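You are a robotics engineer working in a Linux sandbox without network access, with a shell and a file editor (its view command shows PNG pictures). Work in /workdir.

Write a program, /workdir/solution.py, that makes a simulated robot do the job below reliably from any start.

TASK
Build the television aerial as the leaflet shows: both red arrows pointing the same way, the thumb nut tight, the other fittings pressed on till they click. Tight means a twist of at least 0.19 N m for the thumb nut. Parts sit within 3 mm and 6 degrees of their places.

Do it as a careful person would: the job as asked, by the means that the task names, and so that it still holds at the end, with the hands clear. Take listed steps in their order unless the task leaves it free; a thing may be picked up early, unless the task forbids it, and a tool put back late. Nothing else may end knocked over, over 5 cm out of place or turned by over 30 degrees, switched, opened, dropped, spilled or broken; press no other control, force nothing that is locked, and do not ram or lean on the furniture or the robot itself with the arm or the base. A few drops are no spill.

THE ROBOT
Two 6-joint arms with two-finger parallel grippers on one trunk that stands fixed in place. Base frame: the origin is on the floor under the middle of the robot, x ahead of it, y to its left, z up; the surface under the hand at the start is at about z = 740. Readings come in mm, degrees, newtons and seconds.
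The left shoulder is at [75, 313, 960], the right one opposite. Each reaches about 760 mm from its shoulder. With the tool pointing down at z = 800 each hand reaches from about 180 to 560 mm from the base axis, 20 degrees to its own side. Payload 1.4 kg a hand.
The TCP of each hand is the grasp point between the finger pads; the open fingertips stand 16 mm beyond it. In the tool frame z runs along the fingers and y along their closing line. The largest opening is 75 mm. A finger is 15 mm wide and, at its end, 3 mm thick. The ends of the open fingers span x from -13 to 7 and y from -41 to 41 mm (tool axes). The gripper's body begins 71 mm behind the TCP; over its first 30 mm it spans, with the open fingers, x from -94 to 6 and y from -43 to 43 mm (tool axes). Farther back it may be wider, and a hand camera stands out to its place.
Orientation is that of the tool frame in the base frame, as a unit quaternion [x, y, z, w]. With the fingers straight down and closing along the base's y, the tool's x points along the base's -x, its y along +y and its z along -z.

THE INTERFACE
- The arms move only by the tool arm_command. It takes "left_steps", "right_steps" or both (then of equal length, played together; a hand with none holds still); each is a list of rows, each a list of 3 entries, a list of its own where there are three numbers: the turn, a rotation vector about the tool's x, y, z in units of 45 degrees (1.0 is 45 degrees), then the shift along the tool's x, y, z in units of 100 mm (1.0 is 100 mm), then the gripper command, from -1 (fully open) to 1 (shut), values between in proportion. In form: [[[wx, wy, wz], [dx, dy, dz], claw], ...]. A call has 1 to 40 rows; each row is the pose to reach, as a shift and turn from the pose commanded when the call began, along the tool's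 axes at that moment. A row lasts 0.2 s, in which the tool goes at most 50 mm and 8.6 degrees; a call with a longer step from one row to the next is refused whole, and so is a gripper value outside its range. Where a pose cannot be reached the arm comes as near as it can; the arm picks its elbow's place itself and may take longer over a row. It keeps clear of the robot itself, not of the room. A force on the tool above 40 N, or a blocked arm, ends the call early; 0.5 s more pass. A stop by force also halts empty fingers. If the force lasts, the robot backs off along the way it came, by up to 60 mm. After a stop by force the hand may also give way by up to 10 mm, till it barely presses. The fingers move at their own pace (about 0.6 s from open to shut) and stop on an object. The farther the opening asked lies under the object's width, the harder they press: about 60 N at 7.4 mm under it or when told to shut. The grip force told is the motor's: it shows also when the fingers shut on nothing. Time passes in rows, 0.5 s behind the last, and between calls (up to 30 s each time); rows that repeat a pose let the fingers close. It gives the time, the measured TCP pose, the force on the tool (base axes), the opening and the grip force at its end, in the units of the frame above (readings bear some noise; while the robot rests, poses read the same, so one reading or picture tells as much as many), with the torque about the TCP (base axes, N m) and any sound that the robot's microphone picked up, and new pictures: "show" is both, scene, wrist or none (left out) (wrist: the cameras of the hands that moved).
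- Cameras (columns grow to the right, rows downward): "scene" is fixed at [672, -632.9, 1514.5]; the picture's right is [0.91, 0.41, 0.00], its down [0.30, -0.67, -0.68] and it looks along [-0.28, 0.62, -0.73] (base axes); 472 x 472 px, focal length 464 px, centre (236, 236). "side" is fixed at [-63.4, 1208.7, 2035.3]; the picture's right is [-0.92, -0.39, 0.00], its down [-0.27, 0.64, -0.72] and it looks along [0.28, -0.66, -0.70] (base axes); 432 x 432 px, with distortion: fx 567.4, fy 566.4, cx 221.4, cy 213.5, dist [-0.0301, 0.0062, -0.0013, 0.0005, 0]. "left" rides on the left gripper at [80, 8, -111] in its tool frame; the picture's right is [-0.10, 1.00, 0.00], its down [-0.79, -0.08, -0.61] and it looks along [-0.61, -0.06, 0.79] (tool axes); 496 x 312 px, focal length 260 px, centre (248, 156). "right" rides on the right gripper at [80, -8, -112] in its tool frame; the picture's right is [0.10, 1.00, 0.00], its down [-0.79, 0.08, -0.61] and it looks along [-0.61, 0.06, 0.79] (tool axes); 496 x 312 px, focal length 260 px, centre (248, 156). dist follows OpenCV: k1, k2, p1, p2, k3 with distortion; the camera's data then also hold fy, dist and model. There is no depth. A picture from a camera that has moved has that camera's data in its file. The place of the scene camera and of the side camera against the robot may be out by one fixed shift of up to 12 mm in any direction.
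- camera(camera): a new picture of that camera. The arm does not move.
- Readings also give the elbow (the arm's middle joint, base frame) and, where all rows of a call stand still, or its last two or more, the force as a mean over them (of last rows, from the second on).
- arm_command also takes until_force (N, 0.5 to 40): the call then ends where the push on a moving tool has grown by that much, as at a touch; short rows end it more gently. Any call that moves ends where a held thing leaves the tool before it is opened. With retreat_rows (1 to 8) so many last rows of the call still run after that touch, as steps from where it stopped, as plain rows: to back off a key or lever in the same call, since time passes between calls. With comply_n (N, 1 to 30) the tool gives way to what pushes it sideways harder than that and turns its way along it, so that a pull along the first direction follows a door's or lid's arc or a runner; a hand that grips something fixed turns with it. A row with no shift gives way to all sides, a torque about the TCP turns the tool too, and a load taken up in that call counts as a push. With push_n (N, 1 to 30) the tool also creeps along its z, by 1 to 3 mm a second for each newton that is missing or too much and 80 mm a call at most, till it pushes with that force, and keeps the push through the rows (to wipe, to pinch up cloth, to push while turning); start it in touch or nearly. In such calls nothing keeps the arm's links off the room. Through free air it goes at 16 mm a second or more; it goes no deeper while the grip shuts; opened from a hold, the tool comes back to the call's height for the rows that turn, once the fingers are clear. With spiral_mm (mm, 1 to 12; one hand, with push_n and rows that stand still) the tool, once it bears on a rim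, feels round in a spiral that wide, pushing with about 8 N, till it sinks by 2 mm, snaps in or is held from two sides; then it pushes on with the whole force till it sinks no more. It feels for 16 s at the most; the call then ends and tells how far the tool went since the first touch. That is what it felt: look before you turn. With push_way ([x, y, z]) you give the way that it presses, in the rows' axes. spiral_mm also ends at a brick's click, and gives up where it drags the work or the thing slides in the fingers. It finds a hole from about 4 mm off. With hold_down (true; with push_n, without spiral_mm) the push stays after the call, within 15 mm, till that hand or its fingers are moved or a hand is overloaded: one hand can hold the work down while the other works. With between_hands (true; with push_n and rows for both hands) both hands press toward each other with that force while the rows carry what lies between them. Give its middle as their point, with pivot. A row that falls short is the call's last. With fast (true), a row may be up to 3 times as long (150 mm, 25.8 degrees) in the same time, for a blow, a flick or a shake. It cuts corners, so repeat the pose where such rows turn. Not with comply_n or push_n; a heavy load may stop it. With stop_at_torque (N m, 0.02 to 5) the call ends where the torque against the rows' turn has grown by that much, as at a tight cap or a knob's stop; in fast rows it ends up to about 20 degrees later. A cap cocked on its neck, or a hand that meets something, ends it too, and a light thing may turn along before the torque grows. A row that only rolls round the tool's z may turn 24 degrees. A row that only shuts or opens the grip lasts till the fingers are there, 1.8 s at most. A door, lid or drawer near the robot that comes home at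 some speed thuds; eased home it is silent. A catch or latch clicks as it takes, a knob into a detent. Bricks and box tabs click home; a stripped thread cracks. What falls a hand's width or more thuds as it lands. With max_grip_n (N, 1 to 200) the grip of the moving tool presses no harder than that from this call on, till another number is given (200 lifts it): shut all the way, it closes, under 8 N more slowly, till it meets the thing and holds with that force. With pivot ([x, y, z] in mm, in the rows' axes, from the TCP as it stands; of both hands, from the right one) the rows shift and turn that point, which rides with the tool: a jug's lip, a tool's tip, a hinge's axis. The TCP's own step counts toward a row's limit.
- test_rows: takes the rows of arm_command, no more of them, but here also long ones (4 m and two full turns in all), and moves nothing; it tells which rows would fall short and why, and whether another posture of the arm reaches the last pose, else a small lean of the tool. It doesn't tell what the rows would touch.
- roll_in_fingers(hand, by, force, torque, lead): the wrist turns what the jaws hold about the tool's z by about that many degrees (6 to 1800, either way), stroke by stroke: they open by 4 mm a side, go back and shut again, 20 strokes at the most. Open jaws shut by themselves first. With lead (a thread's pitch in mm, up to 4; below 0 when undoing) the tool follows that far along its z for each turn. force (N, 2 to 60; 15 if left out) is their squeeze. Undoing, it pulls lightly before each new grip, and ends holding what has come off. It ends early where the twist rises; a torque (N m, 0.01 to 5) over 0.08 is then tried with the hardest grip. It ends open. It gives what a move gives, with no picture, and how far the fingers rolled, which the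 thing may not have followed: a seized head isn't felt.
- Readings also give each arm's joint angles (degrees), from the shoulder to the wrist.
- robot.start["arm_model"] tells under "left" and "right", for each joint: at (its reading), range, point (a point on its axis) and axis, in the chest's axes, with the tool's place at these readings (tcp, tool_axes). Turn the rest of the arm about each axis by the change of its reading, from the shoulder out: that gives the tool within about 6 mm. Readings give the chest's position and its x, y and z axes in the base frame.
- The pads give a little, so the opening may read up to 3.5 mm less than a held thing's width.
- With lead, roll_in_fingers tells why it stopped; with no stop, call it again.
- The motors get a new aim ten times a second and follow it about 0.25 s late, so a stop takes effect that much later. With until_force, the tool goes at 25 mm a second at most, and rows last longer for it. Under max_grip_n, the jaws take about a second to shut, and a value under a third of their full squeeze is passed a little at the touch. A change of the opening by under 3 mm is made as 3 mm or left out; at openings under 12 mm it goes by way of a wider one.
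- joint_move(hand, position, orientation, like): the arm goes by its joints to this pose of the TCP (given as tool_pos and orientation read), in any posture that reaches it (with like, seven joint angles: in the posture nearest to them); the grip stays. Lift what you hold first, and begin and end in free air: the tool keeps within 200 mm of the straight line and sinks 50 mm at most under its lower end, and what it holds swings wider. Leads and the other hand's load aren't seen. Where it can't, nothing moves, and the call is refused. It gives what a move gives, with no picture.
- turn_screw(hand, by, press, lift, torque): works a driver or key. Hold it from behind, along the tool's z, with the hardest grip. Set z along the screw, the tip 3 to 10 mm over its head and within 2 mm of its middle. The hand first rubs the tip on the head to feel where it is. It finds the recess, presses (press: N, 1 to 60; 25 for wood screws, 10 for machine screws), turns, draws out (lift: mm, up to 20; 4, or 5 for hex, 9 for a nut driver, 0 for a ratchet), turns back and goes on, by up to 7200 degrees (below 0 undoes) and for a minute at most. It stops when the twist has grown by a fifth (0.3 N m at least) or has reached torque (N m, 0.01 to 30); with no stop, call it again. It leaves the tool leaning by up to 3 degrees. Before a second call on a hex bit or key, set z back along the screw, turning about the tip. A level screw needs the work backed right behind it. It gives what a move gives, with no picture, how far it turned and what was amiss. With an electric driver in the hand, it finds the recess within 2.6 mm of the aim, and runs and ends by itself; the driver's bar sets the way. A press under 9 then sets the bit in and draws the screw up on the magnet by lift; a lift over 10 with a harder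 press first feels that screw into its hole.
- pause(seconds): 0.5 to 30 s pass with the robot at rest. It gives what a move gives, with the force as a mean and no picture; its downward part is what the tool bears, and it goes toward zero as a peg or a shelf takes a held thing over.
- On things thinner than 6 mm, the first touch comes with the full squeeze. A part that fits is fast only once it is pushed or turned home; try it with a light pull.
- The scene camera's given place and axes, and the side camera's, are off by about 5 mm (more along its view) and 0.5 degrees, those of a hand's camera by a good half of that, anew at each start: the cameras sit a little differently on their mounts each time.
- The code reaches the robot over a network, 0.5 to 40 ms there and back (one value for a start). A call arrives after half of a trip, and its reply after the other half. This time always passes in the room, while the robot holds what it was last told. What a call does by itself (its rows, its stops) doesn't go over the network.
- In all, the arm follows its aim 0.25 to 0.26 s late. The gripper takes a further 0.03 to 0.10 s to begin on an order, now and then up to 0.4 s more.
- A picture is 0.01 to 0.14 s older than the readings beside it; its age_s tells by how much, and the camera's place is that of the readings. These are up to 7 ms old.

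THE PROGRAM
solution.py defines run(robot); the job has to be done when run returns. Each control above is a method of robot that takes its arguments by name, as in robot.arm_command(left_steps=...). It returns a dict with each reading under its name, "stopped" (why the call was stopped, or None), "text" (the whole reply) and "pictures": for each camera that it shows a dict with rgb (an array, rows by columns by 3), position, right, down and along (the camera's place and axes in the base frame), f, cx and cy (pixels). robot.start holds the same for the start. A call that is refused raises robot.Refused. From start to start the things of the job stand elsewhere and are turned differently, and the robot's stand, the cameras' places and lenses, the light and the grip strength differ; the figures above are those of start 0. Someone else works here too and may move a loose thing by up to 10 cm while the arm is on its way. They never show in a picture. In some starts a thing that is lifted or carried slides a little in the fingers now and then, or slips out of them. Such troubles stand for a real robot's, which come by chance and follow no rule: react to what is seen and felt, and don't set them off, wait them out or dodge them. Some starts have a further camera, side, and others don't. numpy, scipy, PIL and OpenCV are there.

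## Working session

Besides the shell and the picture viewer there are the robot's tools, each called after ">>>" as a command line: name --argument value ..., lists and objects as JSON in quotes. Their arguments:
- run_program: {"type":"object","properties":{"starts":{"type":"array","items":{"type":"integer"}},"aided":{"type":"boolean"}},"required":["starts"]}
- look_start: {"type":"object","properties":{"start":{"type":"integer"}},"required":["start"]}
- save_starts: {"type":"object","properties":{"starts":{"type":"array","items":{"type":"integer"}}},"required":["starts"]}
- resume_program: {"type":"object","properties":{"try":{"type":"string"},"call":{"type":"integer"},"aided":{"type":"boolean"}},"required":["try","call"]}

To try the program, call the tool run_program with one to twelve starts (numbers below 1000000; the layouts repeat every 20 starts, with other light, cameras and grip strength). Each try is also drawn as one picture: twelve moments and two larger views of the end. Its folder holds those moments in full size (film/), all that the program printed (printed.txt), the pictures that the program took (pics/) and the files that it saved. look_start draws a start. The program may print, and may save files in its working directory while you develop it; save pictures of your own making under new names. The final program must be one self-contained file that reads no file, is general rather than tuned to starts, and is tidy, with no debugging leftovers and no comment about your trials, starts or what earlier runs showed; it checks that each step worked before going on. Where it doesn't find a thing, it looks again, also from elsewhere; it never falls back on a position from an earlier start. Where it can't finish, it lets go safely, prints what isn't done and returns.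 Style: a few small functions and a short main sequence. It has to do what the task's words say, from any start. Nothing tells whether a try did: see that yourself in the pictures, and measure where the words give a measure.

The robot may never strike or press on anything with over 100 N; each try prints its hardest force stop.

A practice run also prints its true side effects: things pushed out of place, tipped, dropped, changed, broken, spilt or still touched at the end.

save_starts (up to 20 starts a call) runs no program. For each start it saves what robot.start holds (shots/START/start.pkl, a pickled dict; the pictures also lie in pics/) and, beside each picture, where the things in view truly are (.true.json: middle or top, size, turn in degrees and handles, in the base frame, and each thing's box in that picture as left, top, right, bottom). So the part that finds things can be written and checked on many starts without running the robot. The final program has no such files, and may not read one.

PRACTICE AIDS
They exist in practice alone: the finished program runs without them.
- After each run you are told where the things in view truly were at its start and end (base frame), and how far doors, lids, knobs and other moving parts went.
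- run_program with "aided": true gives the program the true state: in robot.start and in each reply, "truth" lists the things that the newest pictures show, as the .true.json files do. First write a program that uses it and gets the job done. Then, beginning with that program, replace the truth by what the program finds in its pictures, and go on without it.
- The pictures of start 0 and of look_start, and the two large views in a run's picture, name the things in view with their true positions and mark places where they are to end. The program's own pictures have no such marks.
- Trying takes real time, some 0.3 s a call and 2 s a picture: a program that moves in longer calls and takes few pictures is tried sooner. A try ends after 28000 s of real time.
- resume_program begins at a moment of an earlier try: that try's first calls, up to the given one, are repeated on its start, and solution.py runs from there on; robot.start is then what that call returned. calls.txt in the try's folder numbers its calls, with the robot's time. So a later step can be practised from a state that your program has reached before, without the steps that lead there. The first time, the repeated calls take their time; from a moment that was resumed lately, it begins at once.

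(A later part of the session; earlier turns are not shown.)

View /workdir/v/a.png

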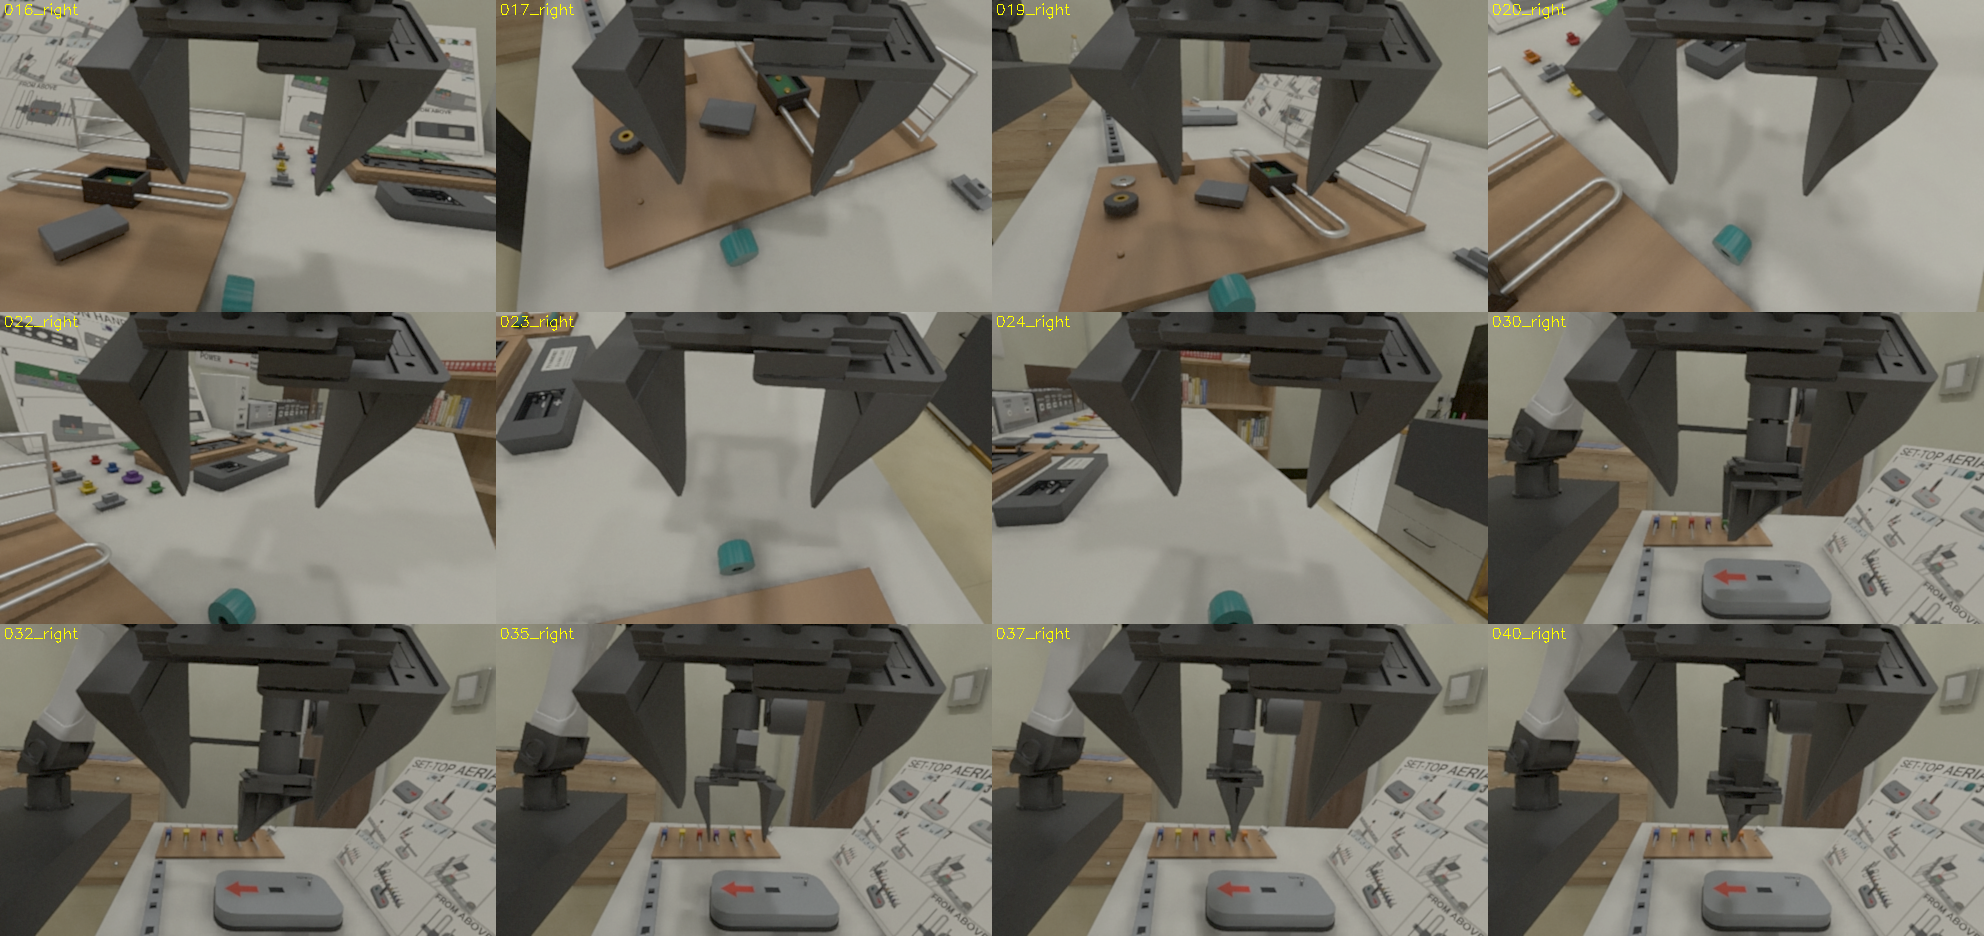

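```bash
cd /workdir; ls; ls tools runs; wc -l tools/*.py; cat tools/base.py
```

```text
pics
runs
shots
solution.py
start0
tools
v
runs:
002_start1
003_start0
004_start4
005_start4
006_start12
006_start2
006_start4
007_start6

tools:
base.py
cal.py
crop.py
ekf.py
fb.py
fing.py
kin.py
mont.py
ortho.py
tab.py
vis.py
   62 tools/base.py
   33 tools/cal.py
   13 tools/crop.py
   49 tools/ekf.py
   48 tools/fb.py
   29 tools/fing.py
   30 tools/kin.py
   18 tools/mont.py
   12 tools/ortho.py
   13 tools/tab.py
  136 tools/vis.py
  443 total
import numpy as np, cv2, pickle
from scipy.spatial.transform import Rotation as Rot
def T(R=np.eye(3),p=(0,0,0)):
    M=np.eye(4); M[:3,:3]=R; M[:3,3]=p; return M
def rv(v): return Rot.from_rotvec(np.radians(v)).as_matrix()
DOWN=np.diag([-1.,1,-1])
def down(p,yaw=0,pitch=0): return T(rv([0,0,yaw])@rv([0,-pitch,0])@DOWN,p)
def pose(r,h): return T(Rot.from_quat(r[h+'_orientation']).as_matrix(),r[h+'_tool_pos'])
SIDE={'left':1,'right':-1}
LO=np.array([-148,-88,2,-88,-88,-118.]); HI=np.array([148,118,175,88,88,118.])
def fk(h,q):
    """q: azimuth, shoulder, elbow, wrist pitch, wrist yaw, roll (canonical, degrees)."""
    M=T(rv([0,0,q[0]]),[60,300*SIDE[h],960])@T(rv([0,q[1],0]),[20,0,0])@T(rv([0,q[2],0]),[0,0,264])@T(rv([0,q[3],0]),[-60,0,245])
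    return M@T(rv([q[4],0,0]),[0,0,74])@T(rv([0,0,q[5]]))@T(p=[44,0,166.6])
def canon(h,j):
    s=SIDE[h]
    return np.array([-s*j[0],j[1],j[3],j[4],-s*(j[5]-90),-s*j[6]])
def ik(h,G):
    W=(G@[-44,0,-166.6,1])[:3]-[60,300*SIDE[h],960]
    az=np.degrees(np.arctan2(W[1],W[0]))
    R=rv([0,0,-az])@G[:3,:3]
    p,y,r=Rot.from_matrix(R).as_euler('YXZ',degrees=True)
    p%=360
    a=np.hypot(W[0],W[1])-20-74*np.sin(np.radians(p)); b=W[2]-74*np.cos(np.radians(p))
    d=np.hypot(a,b); l2=np.hypot(245,60)
    c=(d*d-264**2-l2*l2)/(2*264*l2)
    if c>1: return None
    e=np.arccos(c)
    sh=np.degrees(np.arctan2(a,b)-np.arctan2(l2*np.sin(e),264+l2*np.cos(e)))
    el=np.degrees(e+np.arctan2(60,245))
    return np.array([az,sh,el,p-sh-el,y,r])
def reach(h,G):
    q=ik(h,G)
    if q is None: return -1
    return min((q-LO).min(),(HI-q).min(),q[2]-14)
class Arm:
    def __init__(s,robot,h):
        s.robot=robot; s.h=h; s.cmd=pose(robot.start,h); s.claw=-1; s.r=robot.start
    def go(s,G,step=40,turn=8,hold=0,**kw):
        D=np.linalg.inv(s.cmd)@G
        w=np.degrees(Rot.from_matrix(D[:3,:3]).as_rotvec()); d=D[:3,3]
        n=int(max(1,np.ceil(np.linalg.norm(d)/step),np.ceil(np.linalg.norm(w)/turn)))
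        rows=[[list(w*k/n/45),list(d*k/n/100),s.claw] for k in range(1,n+1)]
        rows+=[rows[-1]]*hold
        s.r=s.robot.arm_command(**{s.h+'_steps':rows},**kw); s.cmd=G
        return s.r
    def jgo(s,G,hold=0,**kw):
        q0,q1=ik(s.h,s.cmd),ik(s.h,G)
        for n in range(1,200):
            Ms=[fk(s.h,q0+(q1-q0)*k/n) for k in range(n+1)]
            if all(np.linalg.norm(a[:3,3]-b[:3,3])<45 and Rot.from_matrix(a[:3,:3].T@b[:3,:3]).magnitude()<np.radians(8) for a,b in zip(Ms,Ms[1:])): break
        Ms=Ms[1:]+[Ms[-1]]*hold
        while Ms:
            part,Ms=Ms[:40],Ms[40:]
            rows=[]
            for M in part:
                D=np.linalg.inv(s.cmd)@M
                rows.append([list(np.degrees(Rot.from_matrix(D[:3,:3]).as_rotvec())/45),list(D[:3,3]/100),s.claw])
            s.r=s.robot.arm_command(**{s.h+'_steps':rows},**(kw if not Ms else {})); s.cmd=part[-1]
        return s.r
def things(r):
    return {t['name']+(str(int(t['size'][1])) if 'rod' in t['name'] else ''):t for t in r['truth']}
```

```bash
cd /workdir; cat tools/vis.py; cat tools/fb.py; cat tools/ekf.py
```

```text
from base import *
def unit(v): v=np.asarray(v,float); return v/np.linalg.norm(v,axis=-1,keepdims=True)
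def apply(M,p): return np.asarray(p,float)@M[:3,:3].T+M[:3,3]
def inv(M): return T(M[:3,:3].T,-M[:3,:3].T@M[:3,3])
def step(v): return T(Rot.from_rotvec(v[3:]).as_matrix(),v[:3])
def gap(M): return np.r_[M[:3,3],Rot.from_matrix(M[:3,:3]).as_rotvec()]
def rect(a,b,z,x=0,y=0,r=0):
    if not r: return np.array([[x+i*a/2,y+j*b/2,z] for i,j in ((1,1),(-1,1),(-1,-1),(1,-1))])
    n=9 if r>8 else 4
    return np.array([[x+i*(a/2-r)+r*np.cos(t),y+j*(b/2-r)+r*np.sin(t),z] for k,(i,j) in enumerate(((1,1),(-1,1),(-1,-1),(1,-1))) for t in (k+np.linspace(0,1,n))*np.pi/2])
def ring(d,z,x=0,y=0):
    t=np.linspace(0,2*np.pi,32 if d>12 else 16,endpoint=False)
    return np.c_[x+d/2*np.cos(t),y+d/2*np.sin(t),z+0*t]
class Shape:
    def __init__(s): s.solids=[]; s.corners=[]; s.E=np.zeros((0,13))
    def loft(s,*rings,skip=(),see=True):
        V=np.array(rings,float); W=np.roll(V,-1,1); mid=V.mean((0,1))
        N=unit(np.cross(W[1:]-V[:-1],V[1:]-W[:-1])); C=(V[1:]+V[:-1]+W[1:]+W[:-1])/4
        N*=np.sign(((C-mid)*N).sum(-1))[...,None]
        caps=[unit(np.cross(R-R.mean(0),np.roll(R,-1,0)-R.mean(0)).sum(0)) for R in (V[0],V[-1])]
        caps=[n*np.sign(n@(R[0]-mid)) for n,R in zip(caps,(V[0],V[-1]))]
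        A=np.r_[N.reshape(-1,3),caps]
        s.solids.append(np.c_[A,-(V.reshape(-1,3)@A.T).max(0)]); s.corners.append(V.reshape(-1,3))
        if not see: return s
        M=np.concatenate([[N[0]*0+caps[0]],N,[N[0]*0+caps[1]]])
        for k in range(len(V)):
            if k not in skip: s.add(V[k],W[k],M[k],M[k+1])
        for k in range(len(N)): s.add(V[k],V[k+1],N[k],np.roll(N[k],1,0))
        return s
    def add(s,a,b,n1,n2,sharp=None):
        s.E=np.r_[s.E,np.c_[a,b,n1,n2,((n1*n2).sum(1)<.8) if sharp is None else np.full(len(a),sharp)]]
    def mark(s,R,n=(0,0,1)):
        R=np.array(R,float); N=R*0+n; s.add(R,np.roll(R,-1,0),N,N,1); return s
    def box(s,a,b,z0,z1,x=0,y=0,r=0,**k): return s.loft(rect(a,b,z0,x,y,r),rect(a,b,z1,x,y,r),**k)
    def disc(s,d,z0,z1,x=0,y=0,**k): return s.loft(ring(d,z0,x,y),ring(d,z1,x,y),**k)
    def bar(s,d,a,b,**k):
        a,b=np.array(a,float),np.array(b,float); z=unit(b-a); x=unit(np.cross(z,[.3,.5,.8])); R=ring(d,0)[:,:2]@[x,np.cross(z,x)]
        return s.loft(R+a,R+b,**k)
def hidden(solids,eye,P,grow):
    out=np.zeros(len(P),bool)
    for S in solids:
        a=S[:,:3]@eye+S[:,3]-grow; b=P@S[:,:3].T+S[:,3]-grow
        k=np.flatnonzero(~((a>0)&(b>0)).any(1))
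        if len(k):
            b=b[k]; t=a/(a-b+1e-12)
            out[k]|=np.where(a>0,t,0).max(1)<np.where(b>0,t,1).min(1)
    return out
class View:
    def __init__(s,c):
        s.rgb=c['rgb']; s.img=cv2.GaussianBlur(c['rgb'].astype('f4'),(0,0),.6); s.f=c['f']; s.c=np.array([c['cx'],c['cy']])-.5
        s.read=T(Rot.from_matrix(np.c_[c['right'],c['down'],c['along']]).as_matrix(),c['position']); s.size=np.array(c['rgb'].shape[1::-1]); s.blocks=[]
    def px(s,P): return s.c+s.f*P[...,:2]/np.maximum(P[...,2:],1)
    def at(s,uv,img=None):
        return cv2.remap(s.img if img is None else img,uv.astype('f4'),None,cv2.INTER_LINEAR,borderMode=cv2.BORDER_REPLICATE)
    def samples(s,shape,X,blocks=(),pitch=3):
        E=shape.E; eye=inv(X)[:3,3]; d=unit(eye-(E[:,:3]+E[:,3:6])/2)
        f1,f2=(d*E[:,6:9]).sum(1),(d*E[:,9:12]).sum(1)
        k=np.flatnonzero(np.where(E[:,12]>0,np.maximum(f1,f2)>.03,(f1>0)!=(f2>0)))
        L=np.linalg.norm(E[k,3:6]-E[k,:3],axis=1)*s.f/np.maximum(np.linalg.norm(eye-(E[k,:3]+E[k,3:6])/2,axis=1),100)
        ends=np.cumsum(L); at=np.arange(pitch/2,ends[-1] if len(k) else 0,pitch); j=np.searchsorted(ends,at)
        t=np.clip(1-(ends[j]-at)/L[j],np.minimum(1.2/L[j],.5),np.maximum(1-1.2/L[j],.5)); e=k[j]
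        P=E[e,:3]+t[:,None]*(E[e,3:6]-E[e,:3]); Q=apply(X,P); uv=s.px(Q); D=unit(E[e,3:6]-E[e,:3])
        tan=s.px(Q+D@X[:3,:3].T)-uv
        ok=(Q[:,2]>20)&(uv>3).all(1)&(uv<s.size-4).all(1)&(np.linalg.norm(tan,axis=1)*Q[:,2]/s.f>.25)
        ok[ok]=~hidden(shape.solids,eye,P[ok],-.15)
        for other,Y,grow in list(blocks)+s.blocks:
            Z=inv(Y); ok[ok]=~hidden(other.solids,Z[:3,3],apply(Z,Q[ok]),grow)
        return P[ok],unit(tan[ok])[:,::-1]*[1,-1],e[ok],t[ok]
    def edges(s,uv,n,span):
        o=np.arange(-span-1,span+1.01,.5); tan=n[:,::-1]*[1,-1]
        prof=sum(s.at(uv[:,None]+n[:,None]*o[:,None]+k*tan[:,None]) for k in (-1.2,0,1.2))/3
        g=prof[:,2:]-prof[:,:-2]; grey=g.mean(-1)
        G=np.sqrt(grey**2+2*((g-grey[...,None])**2).mean(-1))/(1.2+prof[:,1:-1].mean(-1)/80)
        a,b,c=G[:,:-2],G[:,1:-1],G[:,2:]
        peak=(b>a)&(b>=c)
        off=o[2:-2]+.25*np.clip((a-c)/np.minimum(a-2*b+c,-1e-6),-1,1)
        return off,peak*b**3/(b**3+1.6**3)*(.6+.4*b/(b.max(1,keepdims=True)+1e-6))
    def jac(s,X,P,n):
        Q=apply(X,P); z=Q[:,2:]
        g=np.c_[n,-(n*Q[:,:2]).sum(1)/z[:,0]]*s.f/z@X[:3,:3]
        return np.c_[g,np.cross(P,g)]
    def fit(s,shape,X0,prior,blocks=(),spans=(6,3,2),start=None):
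        X=X0 if start is None else start
        for span in spans:
            P,n,e,t=s.samples(shape,X,blocks)
            if len(P)<8: return X0,np.zeros((6,6)),0,0
            uv=s.px(apply(X,P)); off,w=s.edges(uv,n,span+1)
            for sig in (span*.5,span*.35,span*.25,span*.25):
                d=off-((s.px(apply(X,P))-uv)*n).sum(1)[:,None]
                k=w*np.exp(-.5*(d/sig)**2); tot=k.sum(1); wt=tot/(tot+.15); r=(k*d).sum(1)/(tot+1e-9)
                J=s.jac(X,P,n); H=J.T@(J*wt[:,None])/sig**2/2
                X=X@step(np.linalg.solve(H+prior,J.T@(wt*r)/sig**2/2-prior@gap(inv(X0)@X)))
        s.last=(P,n,e,t,s.px(apply(X,P))+n*r[:,None],wt)
        return X,H,float((w*np.exp(-.5*(d/.7)**2)).max(1).mean()),len(P)
def draw(view,items,scale=3,g=1.5):
    im=cv2.resize(np.ascontiguousarray(view.rgb[:,:,::-1]),None,fx=scale,fy=scale,interpolation=cv2.INTER_CUBIC); im=(255*(im/255.)**(1/g)).astype(np.uint8)
    for i,(shape,X,*col) in enumerate(items):
        P=view.samples(shape,X,pitch=2)[0]
        for u in (view.px(apply(X,P))+.5)*scale-.5: cv2.circle(im,tuple(int(round(a)) for a in u),0,col[0] if col else (0,255,255),-1)
    return im
def mount(h):
    s=SIDE[h]; return T(Rot.from_matrix(np.array([[-.098*s,.995,0],[-.7875,-.0775*s,-.6113],[-.6084,-.0599*s,.7914]]).T).as_matrix(),[80.2,7.9*s,-111.5])
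def fingers(w):
    S=Shape()
    for s in (1,-1):
        R=[np.array([[6.8,s*(w/2+i),z],[6.8,s*(w/2+t),z],[x,s*(w/2+t),z],[x,s*(w/2+i),z]]) for x,i,t,z in ((-4.7,-.2,2.6,15.8),(-28.4,.8,7.2,-10.3),(-57.9,2.9,20.95,-43.25),(-65,3,25,-51),(-70,3,25,-72))]
        S.loft(*R[:2],skip=(1,)).loft(*R[1:3],skip=(0,1)).loft(*R[2:],see=False)
    return S
def palm(w): return Shape().box(110,max(2*w+52,100) if w<25 else w+52,-110,-59,x=-46,see=False)
def slopes(s):
    if not hasattr(s,'maps'):
        gx,gy=(cv2.Sobel(s.img,cv2.CV_32F,*d)/4 for d in ((1,0),(0,1))); norm=1.2+s.img.mean(-1)/80; M=[]
        mag=np.sqrt((gx*gx+gy*gy).mean(-1))/norm
        for a in np.arange(12)*np.pi/12:
            g=gx*np.float32(np.cos(a))+gy*np.float32(np.sin(a)); grey=g.mean(-1)
            G=np.sqrt(grey**2+2*((g-grey[...,None])**2).mean(-1))/norm
            M.append(cv2.GaussianBlur(G**2/(G**2+9)*np.minimum(G/(mag+.1),1)**6,(0,0),1.2))
        s.maps=np.array(M)
    return s.maps
View.slopes=slopes
def seek(s,items,radius,rolls=(0,)):
    P,N=[],[]
    for shape,X in items:
        p,n,_,_=s.samples(shape,X,pitch=4); P.append(s.px(apply(X,p))); N.append(n)
    P,N=np.vstack(P),np.vstack(N)
    if len(P)<10: return None
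    M=np.pad(s.slopes(),((0,0),(radius+40,)*2,(radius+40,)*2),constant_values=.1); best=(-1,); mid=P.mean(0)
    for roll in rolls:
        R=rv([0,0,roll])[:2,:2]; uv=np.rint((P-mid)@R.T+mid).astype(int)+40; n=N@R.T
        b=np.rint(np.arctan2(n[:,1],n[:,0])/np.pi*12).astype(int)%12
        acc=sum(M[k,v:v+2*radius+1,u:u+2*radius+1] for k,(u,v) in zip(b,uv))/len(P)
        v,u=np.unravel_index(acc.argmax(),acc.shape)
        if acc[v,u]>best[0]: best=(acc[v,u],roll,np.array([u,v])-radius)
    a,b=(unit(np.r_[m-s.c,s.f]) for m in (mid,mid+best[2]))
    return T(Rot.from_rotvec(np.cross(a,b)).as_matrix()@rv(a*best[1]))
View.seek=seek
from cal import *
def foot(p,a=None):
    S=Shape().box(p['L'],p['W'],p['h0'],p['H'],r=p['r']).box(p['L0'],p['W0'],0,p['h0'],r=p['r0'],skip=())
    H=p['H']; S.mark(rect(p['sa'],p['sb'],H,p['sx']))
    S.mark([[p['a0'],p['aw'],H],[p['a1'],p['aw'],H],[p['a1'],p['ah'],H],[p['a2'],0,H],[p['a1'],-p['ah'],H],[p['a1'],-p['aw'],H],[p['a0'],-p['aw'],H]])
    S.loft(ring(p['kd'],H,p['kx'],p['ky']),ring(p['kd'],p['kh']-1,p['kx'],p['ky']),ring(p['kd']-1.6,p['kh'],p['kx'],p['ky']))
    return S
def boom(p,a=None):
    H=p['H']; S=Shape().box(p['L'],p['W'],0,H,x=p['x'],r=p['r']).mark(rect(p['ha'],p['hb'],H))
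    S.mark([[p['a0'],p['aw'],H],[p['a1'],0,H],[p['a0'],-p['aw'],H]])
    for k in range(9):
        x=p[f's{k}']; S.loft(rect(p['sa'],p['sb'],H,x),rect(p['sa'],p['sb'],p['sh']-1,x),rect(p['sa']-1.6,p['sb']-1.6,p['sh'],x))
    return S
PF=dict(L=200,W=120,H=28,h0=5,r=25,L0=204,W0=124,r0=27,sa=25.6,sb=16.6,sx=0,a0=30,a1=59,a2=82,aw=9,ah=23,kd=6,kx=-62,ky=-15,kh=39)
PB=dict(L=390,W=22,H=12,x=10,r=3,ha=14,hb=10.6,a0=19,a1=33,aw=6.5,sa=6,sb=10,sh=19,s0=-171,s1=-121,s2=-76,s3=-42,s4=46,s5=81,s6=116,s7=151,s8=186)
def truthT(t,dx=0): return T(rv([0,0,t['yaw']]),[*t['centre'][:2],t['foot_top_z'][0]])@T(p=[dx,0,0])
def load(run,tags=('cal',)):
    L=pickle.load(open(run+'/log.pkl','rb')); th={}; M={}; out=[]
    for r in L: th.update(things(r))
    for h in SIDE:
        X=inv(mount(h)); pr=pri(3,3,3,.3,.3,.3); Hs=[]
        F=[r for r in L if r['hand']==h and r[h+'_width']>70][:3]
        for r in F[:1]: X=View(r['pictures'][h]).fit(fingers(r[h+'_width']),X,pr,spans=(12,8,5,3,2))[0]
        M[h]=X
    for r in L:
        if r.get('tag','cal') in tags:
            h=r['hand']; v=View(r['pictures'][h]); w=r[h+'_width']; v.blocks=[(fingers(w),M[h],1.2),(palm(w),M[h],1)]; v.r=r; v.h=h; v.M=M[h]
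            v.guess=v.read@inv(mount(h))@inv(M[h]); out.append(v)
    return out,th
if __name__=='__main__':
    np.set_printoptions(precision=2,suppress=True,linewidth=160)
    of,ob=[],[]
    for s in (4,2,12):
        V,th=load(f'../runs/006_start{s}')
        F,B=truthT(th['aerial foot']),truthT(th['aerial boom'],-10)
        SF,SB=foot(PF),boom(PB)
        for v in V:
            C=inv(v.guess); v.s=s
            for S,O,ol in ((SF,F,of),(SB,B,ob)):
                R=v.seek([(S,C@O)],32,np.arange(-6,7,2))
                if R is None: continue
                X,H,q,n=v.fit(S,R@C@O,pri(10,10,10,4,4,4),spans=(8,5,4,3))
                if n>80 and q>.3: ol.append(dict(view=v,X=X,X0=X,prior=pri(20,20,20,9,9,9),O=O))
    print(len(of),len(ob))
    calibrate(foot,PF,of,iters=12,spans=(4,2),fixed=('L0',)); calibrate(boom,PB,ob,iters=12,spans=(4,2),fixed=('L',))
    pickle.dump((PF,PB,[[(o['view'].s,o['view'].h,o['view'].r,o['view'].guess,o['X'],o['O'],o['q']) for o in ol] for ol in (of,ob)]),open('../v/fb.pkl','wb'))
    ims=[draw(o['view'],[(foot(PF),o['X'])],2)[:400] for o in (of[3],of[30])]+[draw(o['view'],[(boom(PB),o['X'])],2)[:400] for o in (ob[3],ob[10])]
    cv2.imwrite('../v/a.png',np.vstack([np.hstack(ims[:2]),np.hstack(ims[2:])]))
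from fb import *
def skew(p): return np.array([[0,-p[2],p[1]],[p[2],0,-p[0]],[-p[1],p[0],0]])
def adj(M):
    A=np.zeros((6,6)); A[:3,:3]=A[3:,3:]=M[:3,:3]; A[:3,3:]=skew(M[:3,3])@M[:3,:3]; return A
def spread(*s): s=np.array(s,float); s[3:]=np.radians(s[3:]); return np.diag(s*s)
def frames(h,q):
    Ms=[T(rv([0,0,q[0]]),[60,300*SIDE[h],960])]
    for A in (T(rv([0,q[1],0]),[20,0,0]),T(rv([0,q[2],0]),[0,0,264]),T(rv([0,q[3],0]),[-60,0,245]),T(rv([q[4],0,0]),[0,0,74]),T(rv([0,0,q[5]]))): Ms.append(Ms[-1]@A)
    return Ms
AX=(5,4,4,4,3,5)
def bundle(V,objs,scale=False,extra=None):
    """Joint offsets, mount and object poses from relative poses; V: views with .meas=[(name,X,H)]"""
    dq={h:np.zeros(6) for h in SIDE}; M={v.h:v.M for v in V}; M0=dict(M); O={k:o[0].copy() for k,o in objs.items()}; names=list(O)
    for it in range(5):
        n=24+6*len(names); A=np.zeros((n,n)); b=np.zeros(n)
        for i,h in enumerate(SIDE):
            A[12*i:12*i+6,12*i:12*i+6]+=np.eye(6)/25; b[12*i:12*i+6]-=dq[h]/25
            pr=pri(.4,.15,.4,.2,.2,.2); A[12*i+6:12*i+12,12*i+6:12*i+12]+=pr
            if h in M: b[12*i+6:12*i+12]-=pr@gap(inv(M0[h])@M[h])
        for j,k in enumerate(names):
            s=slice(24+6*j,30+6*j); A[s,s]+=objs[k][1]; b[s]-=objs[k][1]@gap(inv(objs[k][0])@O[k])
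        R=[]
        for v in V:
            h=v.h; i=list(SIDE).index(h); q=ik(h,v.read@inv(mount(h)))+dq[h]; F=frames(h,q); tool=F[-1]@T(p=[44,0,166.6]); v.cam=tool@inv(M[h]); v.q=q; v.tool=tool
            for k,X,H in v.meas:
                j=names.index(k); X0=inv(v.cam)@O[k]; J=np.zeros((6,n)); J[:,24+6*j:30+6*j]=np.eye(6); J[:,12*i+6:12*i+12]=adj(inv(O[k])@tool)
                for m in range(6): J[:,12*i+m]=-adj(inv(O[k])@F[m])[:,AX[m]]*np.pi/180
                Ad=adj(inv(X0)); S=Ad@spread(.3,.3,.3,.1,.1,.1)@Ad.T+spread(.2,.2,.2,.1,.1,.1)
                W=np.linalg.solve(H@S+np.eye(6),H); r=gap(inv(X0)@X); c=r@W@r; W=W/(1+(it>1)*c/20)
                A+=J.T@W@J; b+=J.T@W@r; R.append((k,h,r*[1,1,1,57.3,57.3,57.3],c,v))
        d=np.linalg.solve(A,b)
        for i,h in enumerate(SIDE):
            dq[h]+=d[12*i:12*i+6]
            if h in M: M[h]=M[h]@step(d[12*i+6:12*i+12])
        for j,k in enumerate(names): O[k]=O[k]@step(d[24+6*j:30+6*j])
    for v in V: v.M=M[v.h]
    return dq,O,R
PF.update(L=200,W=120.6,H=29.5,h0=10.4,r=30.4,L0=202.5,W0=121.2,r0=29.5,sa=25.3,sb=16.25,sx=0.1,a0=31.5,a1=61.5,a2=86.5,aw=9.4,ah=23.9,kd=5.5,kx=-62,ky=-15.1,kh=40.2)
def calibrated(run,tags=('cal',)):
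    V,th=load(run,tags); F=truthT(th['aerial foot']); SF=foot(PF)
    for v in V:
        v.meas=[]
        if v.r.get('tag','cal')!='cal': continue
        C=inv(v.guess); R=v.seek([(SF,C@F)],36,np.arange(-8,9,2))
        if R is None: continue
        X,H,q,n=v.fit(SF,R@C@F,pri(10,10,10,4,4,4),spans=(8,5,4,3,2))
        if n>80 and q>.5: v.meas.append(('foot',X,H))
    dq,O,R=bundle(V,{'foot':(F,pri(1,1,.1,.02,.02,1))})
    return V,th,dq,O,R
```

```bash
cd /workdir; cat tools/cal.py tools/mont.py tools/tab.py; cat solution.py | tail -40; cd tools; python tab.py | head -80
```

```text
from vis import *
def calibrate(build,theta,obs,sig=2.,iters=6,spans=(3,2),fixed=(),verbose=True):
    """obs: dicts view, X (object to camera), X0, prior, arg (for build), optional group (shared pose), blocks."""
    names=[k for k in theta if k not in fixed]; t0=dict(theta)
    for it in range(iters):
        cache={}
        def shapes(arg):
            if arg not in cache:
                cache[arg]=[build(theta,arg)]+[build({**theta,k:theta[k]+.02},arg) for k in names]
            return cache[arg]
        n=len(names); A=np.eye(n)/sig**2; b=-np.array([theta[k]-t0[k] for k in names])/sig**2; groups={}; rs=[]
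        for i,o in enumerate(obs):
            S=shapes(o.get('arg')); v=o['view']; X=o['X']
            P,nn,e,t=v.samples(S[0],X,o.get('blocks',()))
            if len(P)<10: continue
            span=max(2,spans[0]-it*(spans[0]-spans[1])/max(1,iters-2))
            uv=v.px(apply(X,P)); off,w=v.edges(uv,nn,span+1); sg=span*.3
            k=w*np.exp(-.5*(off/sg)**2); tot=k.sum(1); wt=tot/(tot+.15); r=(k*off).sum(1)/(tot+1e-9)
            J=v.jac(X,P,nn); Jt=np.array([((s.E[e,:3]+t[:,None]*(s.E[e,3:6]-s.E[e,:3])-P)*J[:,:3]).sum(1)/.02 for s in S[1:]]).T
            W=wt/.5
            g=groups.setdefault(o.get('group',i),dict(H=o['prior'].copy(),b=-o['prior']@gap(inv(o['X0'])@X),B=np.zeros((6,n)),obs=[]))
            g['H']+=J.T@(J*W[:,None]); g['b']+=J.T@(W*r); g['B']+=J.T@(Jt*W[:,None]); g['obs'].append(o)
            A+=Jt.T@(Jt*W[:,None]); b+=Jt.T@(W*r); rs.append((np.sqrt((wt*r*r).sum()/wt.sum()),wt.mean())); o['q']=rs[-1]
        for g in groups.values():
            K=np.linalg.solve(g['H'],g['B']); A-=g['B'].T@K; b-=K.T@g['b']
        d=np.linalg.solve(A,b)*1.2
        for k,x in zip(names,d): theta[k]+=x
        for g in groups.values():
            dx=np.linalg.solve(g['H'],g['b']-g['B']@d)
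            for o in g['obs']: o['X']=o['X']@step(dx)
    if verbose: print('rms,weight',np.mean(rs,0).round(3),' '.join(f'{k}={theta[k]:.2f}±{s:.2f}' for k,s in zip(names,np.sqrt(np.diag(np.linalg.inv(A))))))
    return theta
def pri(*s): s=np.array(s,float); s[3:]=np.radians(s[3:]); return np.diag(1/s**2)
#!/usr/bin/env python3
"""mont.py [-s scale] [-c cols] [-r] [-g gain] [-k x0,y0,x1,y1] files -> v/a.png"""
import sys,cv2,numpy as np,argparse,os
ap=argparse.ArgumentParser(); ap.add_argument('-s',type=float,default=1); ap.add_argument('-c',type=int,default=3); ap.add_argument('-r',action='store_true'); ap.add_argument('-g',type=float,default=1); ap.add_argument('-k'); ap.add_argument('-o',default='/workdir/v/a.png'); ap.add_argument('f',nargs='+')
a=ap.parse_args()
ims=[]
for f in a.f:
    im=cv2.imread(f)
    if a.k: x0,y0,x1,y1=map(int,a.k.split(',')); im=im[y0:y1,x0:x1]
    if a.r: im=im[::-1,::-1]
    im=cv2.resize(im,None,fx=a.s,fy=a.s,interpolation=cv2.INTER_CUBIC if a.s>=1 else cv2.INTER_AREA)
    if a.g!=1: im=(255*(im/255.)**(1/a.g)).astype(np.uint8)
    im=np.ascontiguousarray(im); cv2.putText(im,os.path.basename(f)[:-4],(3,14),0,0.5,(0,255,255),1)
    ims.append(im)
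H=max(i.shape[0] for i in ims); W=max(i.shape[1] for i in ims); c=min(a.c,len(ims)); r=-(-len(ims)//c)
o=np.zeros((H*r,W*c,3),np.uint8)
for k,i in enumerate(ims): o[k//c*H:k//c*H+i.shape[0],k%c*W:k%c*W+i.shape[1]]=i
cv2.imwrite(a.o,o); print(o.shape)
import json,glob,pickle,sys
rows={}
for s in range(20):
    th={}
    for f in glob.glob(f'shots/{s}/pics/*.true.json'):
        for t in json.load(open(f))['things']:
            th[t['name']+(str(int(t['size'][1])) if 'rod' in t['name'] else '')]=t
    d=pickle.load(open(f'shots/{s}/start.pkl','rb'))
    print('start',s,list(d['pictures'])[3:],d['left_tool_pos'],d['right_tool_pos'],d['pictures']['scene']['position'],d['pictures']['scene']['f'], d['pictures']['left']['f'],d['pictures']['left']['rgb'].shape,d['pictures']['scene']['rgb'].shape)
    for k in sorted(th):
        t=th[k]
        rows.setdefault(k,[]).append(f"{s}:({t['centre'][0]:.0f},{t['centre'][1]:.0f},{t['centre'][2]:.0f}) y{t['yaw']:.0f}"+(f" T{t['tilt']}" if t['tilt'] else ''))
for k in rows: print(k,' | '.join(rows[k]))
        q0,q1=ik(s.h,s.cmd),ik(s.h,G)
        for n in range(1,200):
            Ms=[fk(s.h,q0+(q1-q0)*k/n) for k in range(n+1)]
            if all(np.linalg.norm(a[:3,3]-b[:3,3])<45 and Rot.from_matrix(a[:3,:3].T@b[:3,:3]).magnitude()<np.radians(8) for a,b in zip(Ms,Ms[1:])): break
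        Ms=Ms[1:]+[Ms[-1]]*hold
        while Ms:
            part,Ms=Ms[:40],Ms[40:]
            rows=[]
            for M in part:
                D=np.linalg.inv(s.cmd)@M
                rows.append([list(np.degrees(Rot.from_matrix(D[:3,:3]).as_rotvec())/45),list(D[:3,3]/100),s.claw])
            s.r=s.robot.arm_command(**{s.h+'_steps':rows},**(kw if not Ms else {})); s.cmd=part[-1]
        return s.r
def things(r):
    return {t['name']+(str(int(t['size'][1])) if 'rod' in t['name'] else ''):t for t in r['truth']}
def run(robot):
    log=[]; th=things(robot.start)
    A={h:Arm(robot,h) for h in SIDE}
    def rec(a,tag):
        r=a.r; r['hand']=a.h; r['tag']=tag; r['cmd']=a.cmd.copy(); log.append(r)
        if r['stopped']: print(tag,r['stopped'])
    L,R=A['left'],A['right']
    L.jgo(down([300,380,960],0,10)); R.jgo(down([300,-380,960],0,10))
    f=np.array(th['aerial foot']['centre'])
    for a in (L,R):
        s=SIDE[a.h]
        for yaw,pitch,z in ((0,10,900),(-60*s,20,920),(-100*s,0,880),(30*s,0,900),(-40*s,45,870),(-30*s,-10,900)):
            G=down([0,0,0],yaw,pitch); d=G[:3,:3]@[-.3,0,.95]; G[:3,3]=f-d*(z+110-760)/-d[2]-G[:3,:3]@[80,0,-111]
            if reach(a.h,G)>2: a.jgo(G,hold=1,show='wrist'); rec(a,'cal')
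        a.jgo(down([300,380*s,960],0,10))
    k=np.array(th['gain knob']['centre'])
    for yaw in (0,60,-60,-110):
        for pitch in (0,35):
            G=down(k+[0,0,60],yaw,pitch)@T(p=[-25,0,0])
            if reach('right',G)>2: R.jgo(G,hold=1,show='wrist'); rec(R,'knob')
    R.jgo(down([300,-380,960],0,10))
    R.jgo(down([340,-60,985],75,45),hold=1)
    for yaw,c in ((0,-1),(0,1),(90,-1),(90,1),(-90,1)):
        L.claw=c; L.jgo(down([380,150,880],yaw,0),hold=3); r=robot.camera(camera='right'); R.r=r; rec(R,'hand')
    pickle.dump(log,open('log.pkl','wb'))Traceback (most recent call last):
  File "/workdir/tools/tab.py", line 8, in <module>
    d=pickle.load(open(f'shots/{s}/start.pkl','rb'))
                  ~~~~^^^^^^^^^^^^^^^^^^^^^^^^^^^^^
FileNotFoundError: [Errno 2] No such file or directory: 'shots/0/start.pkl'
```

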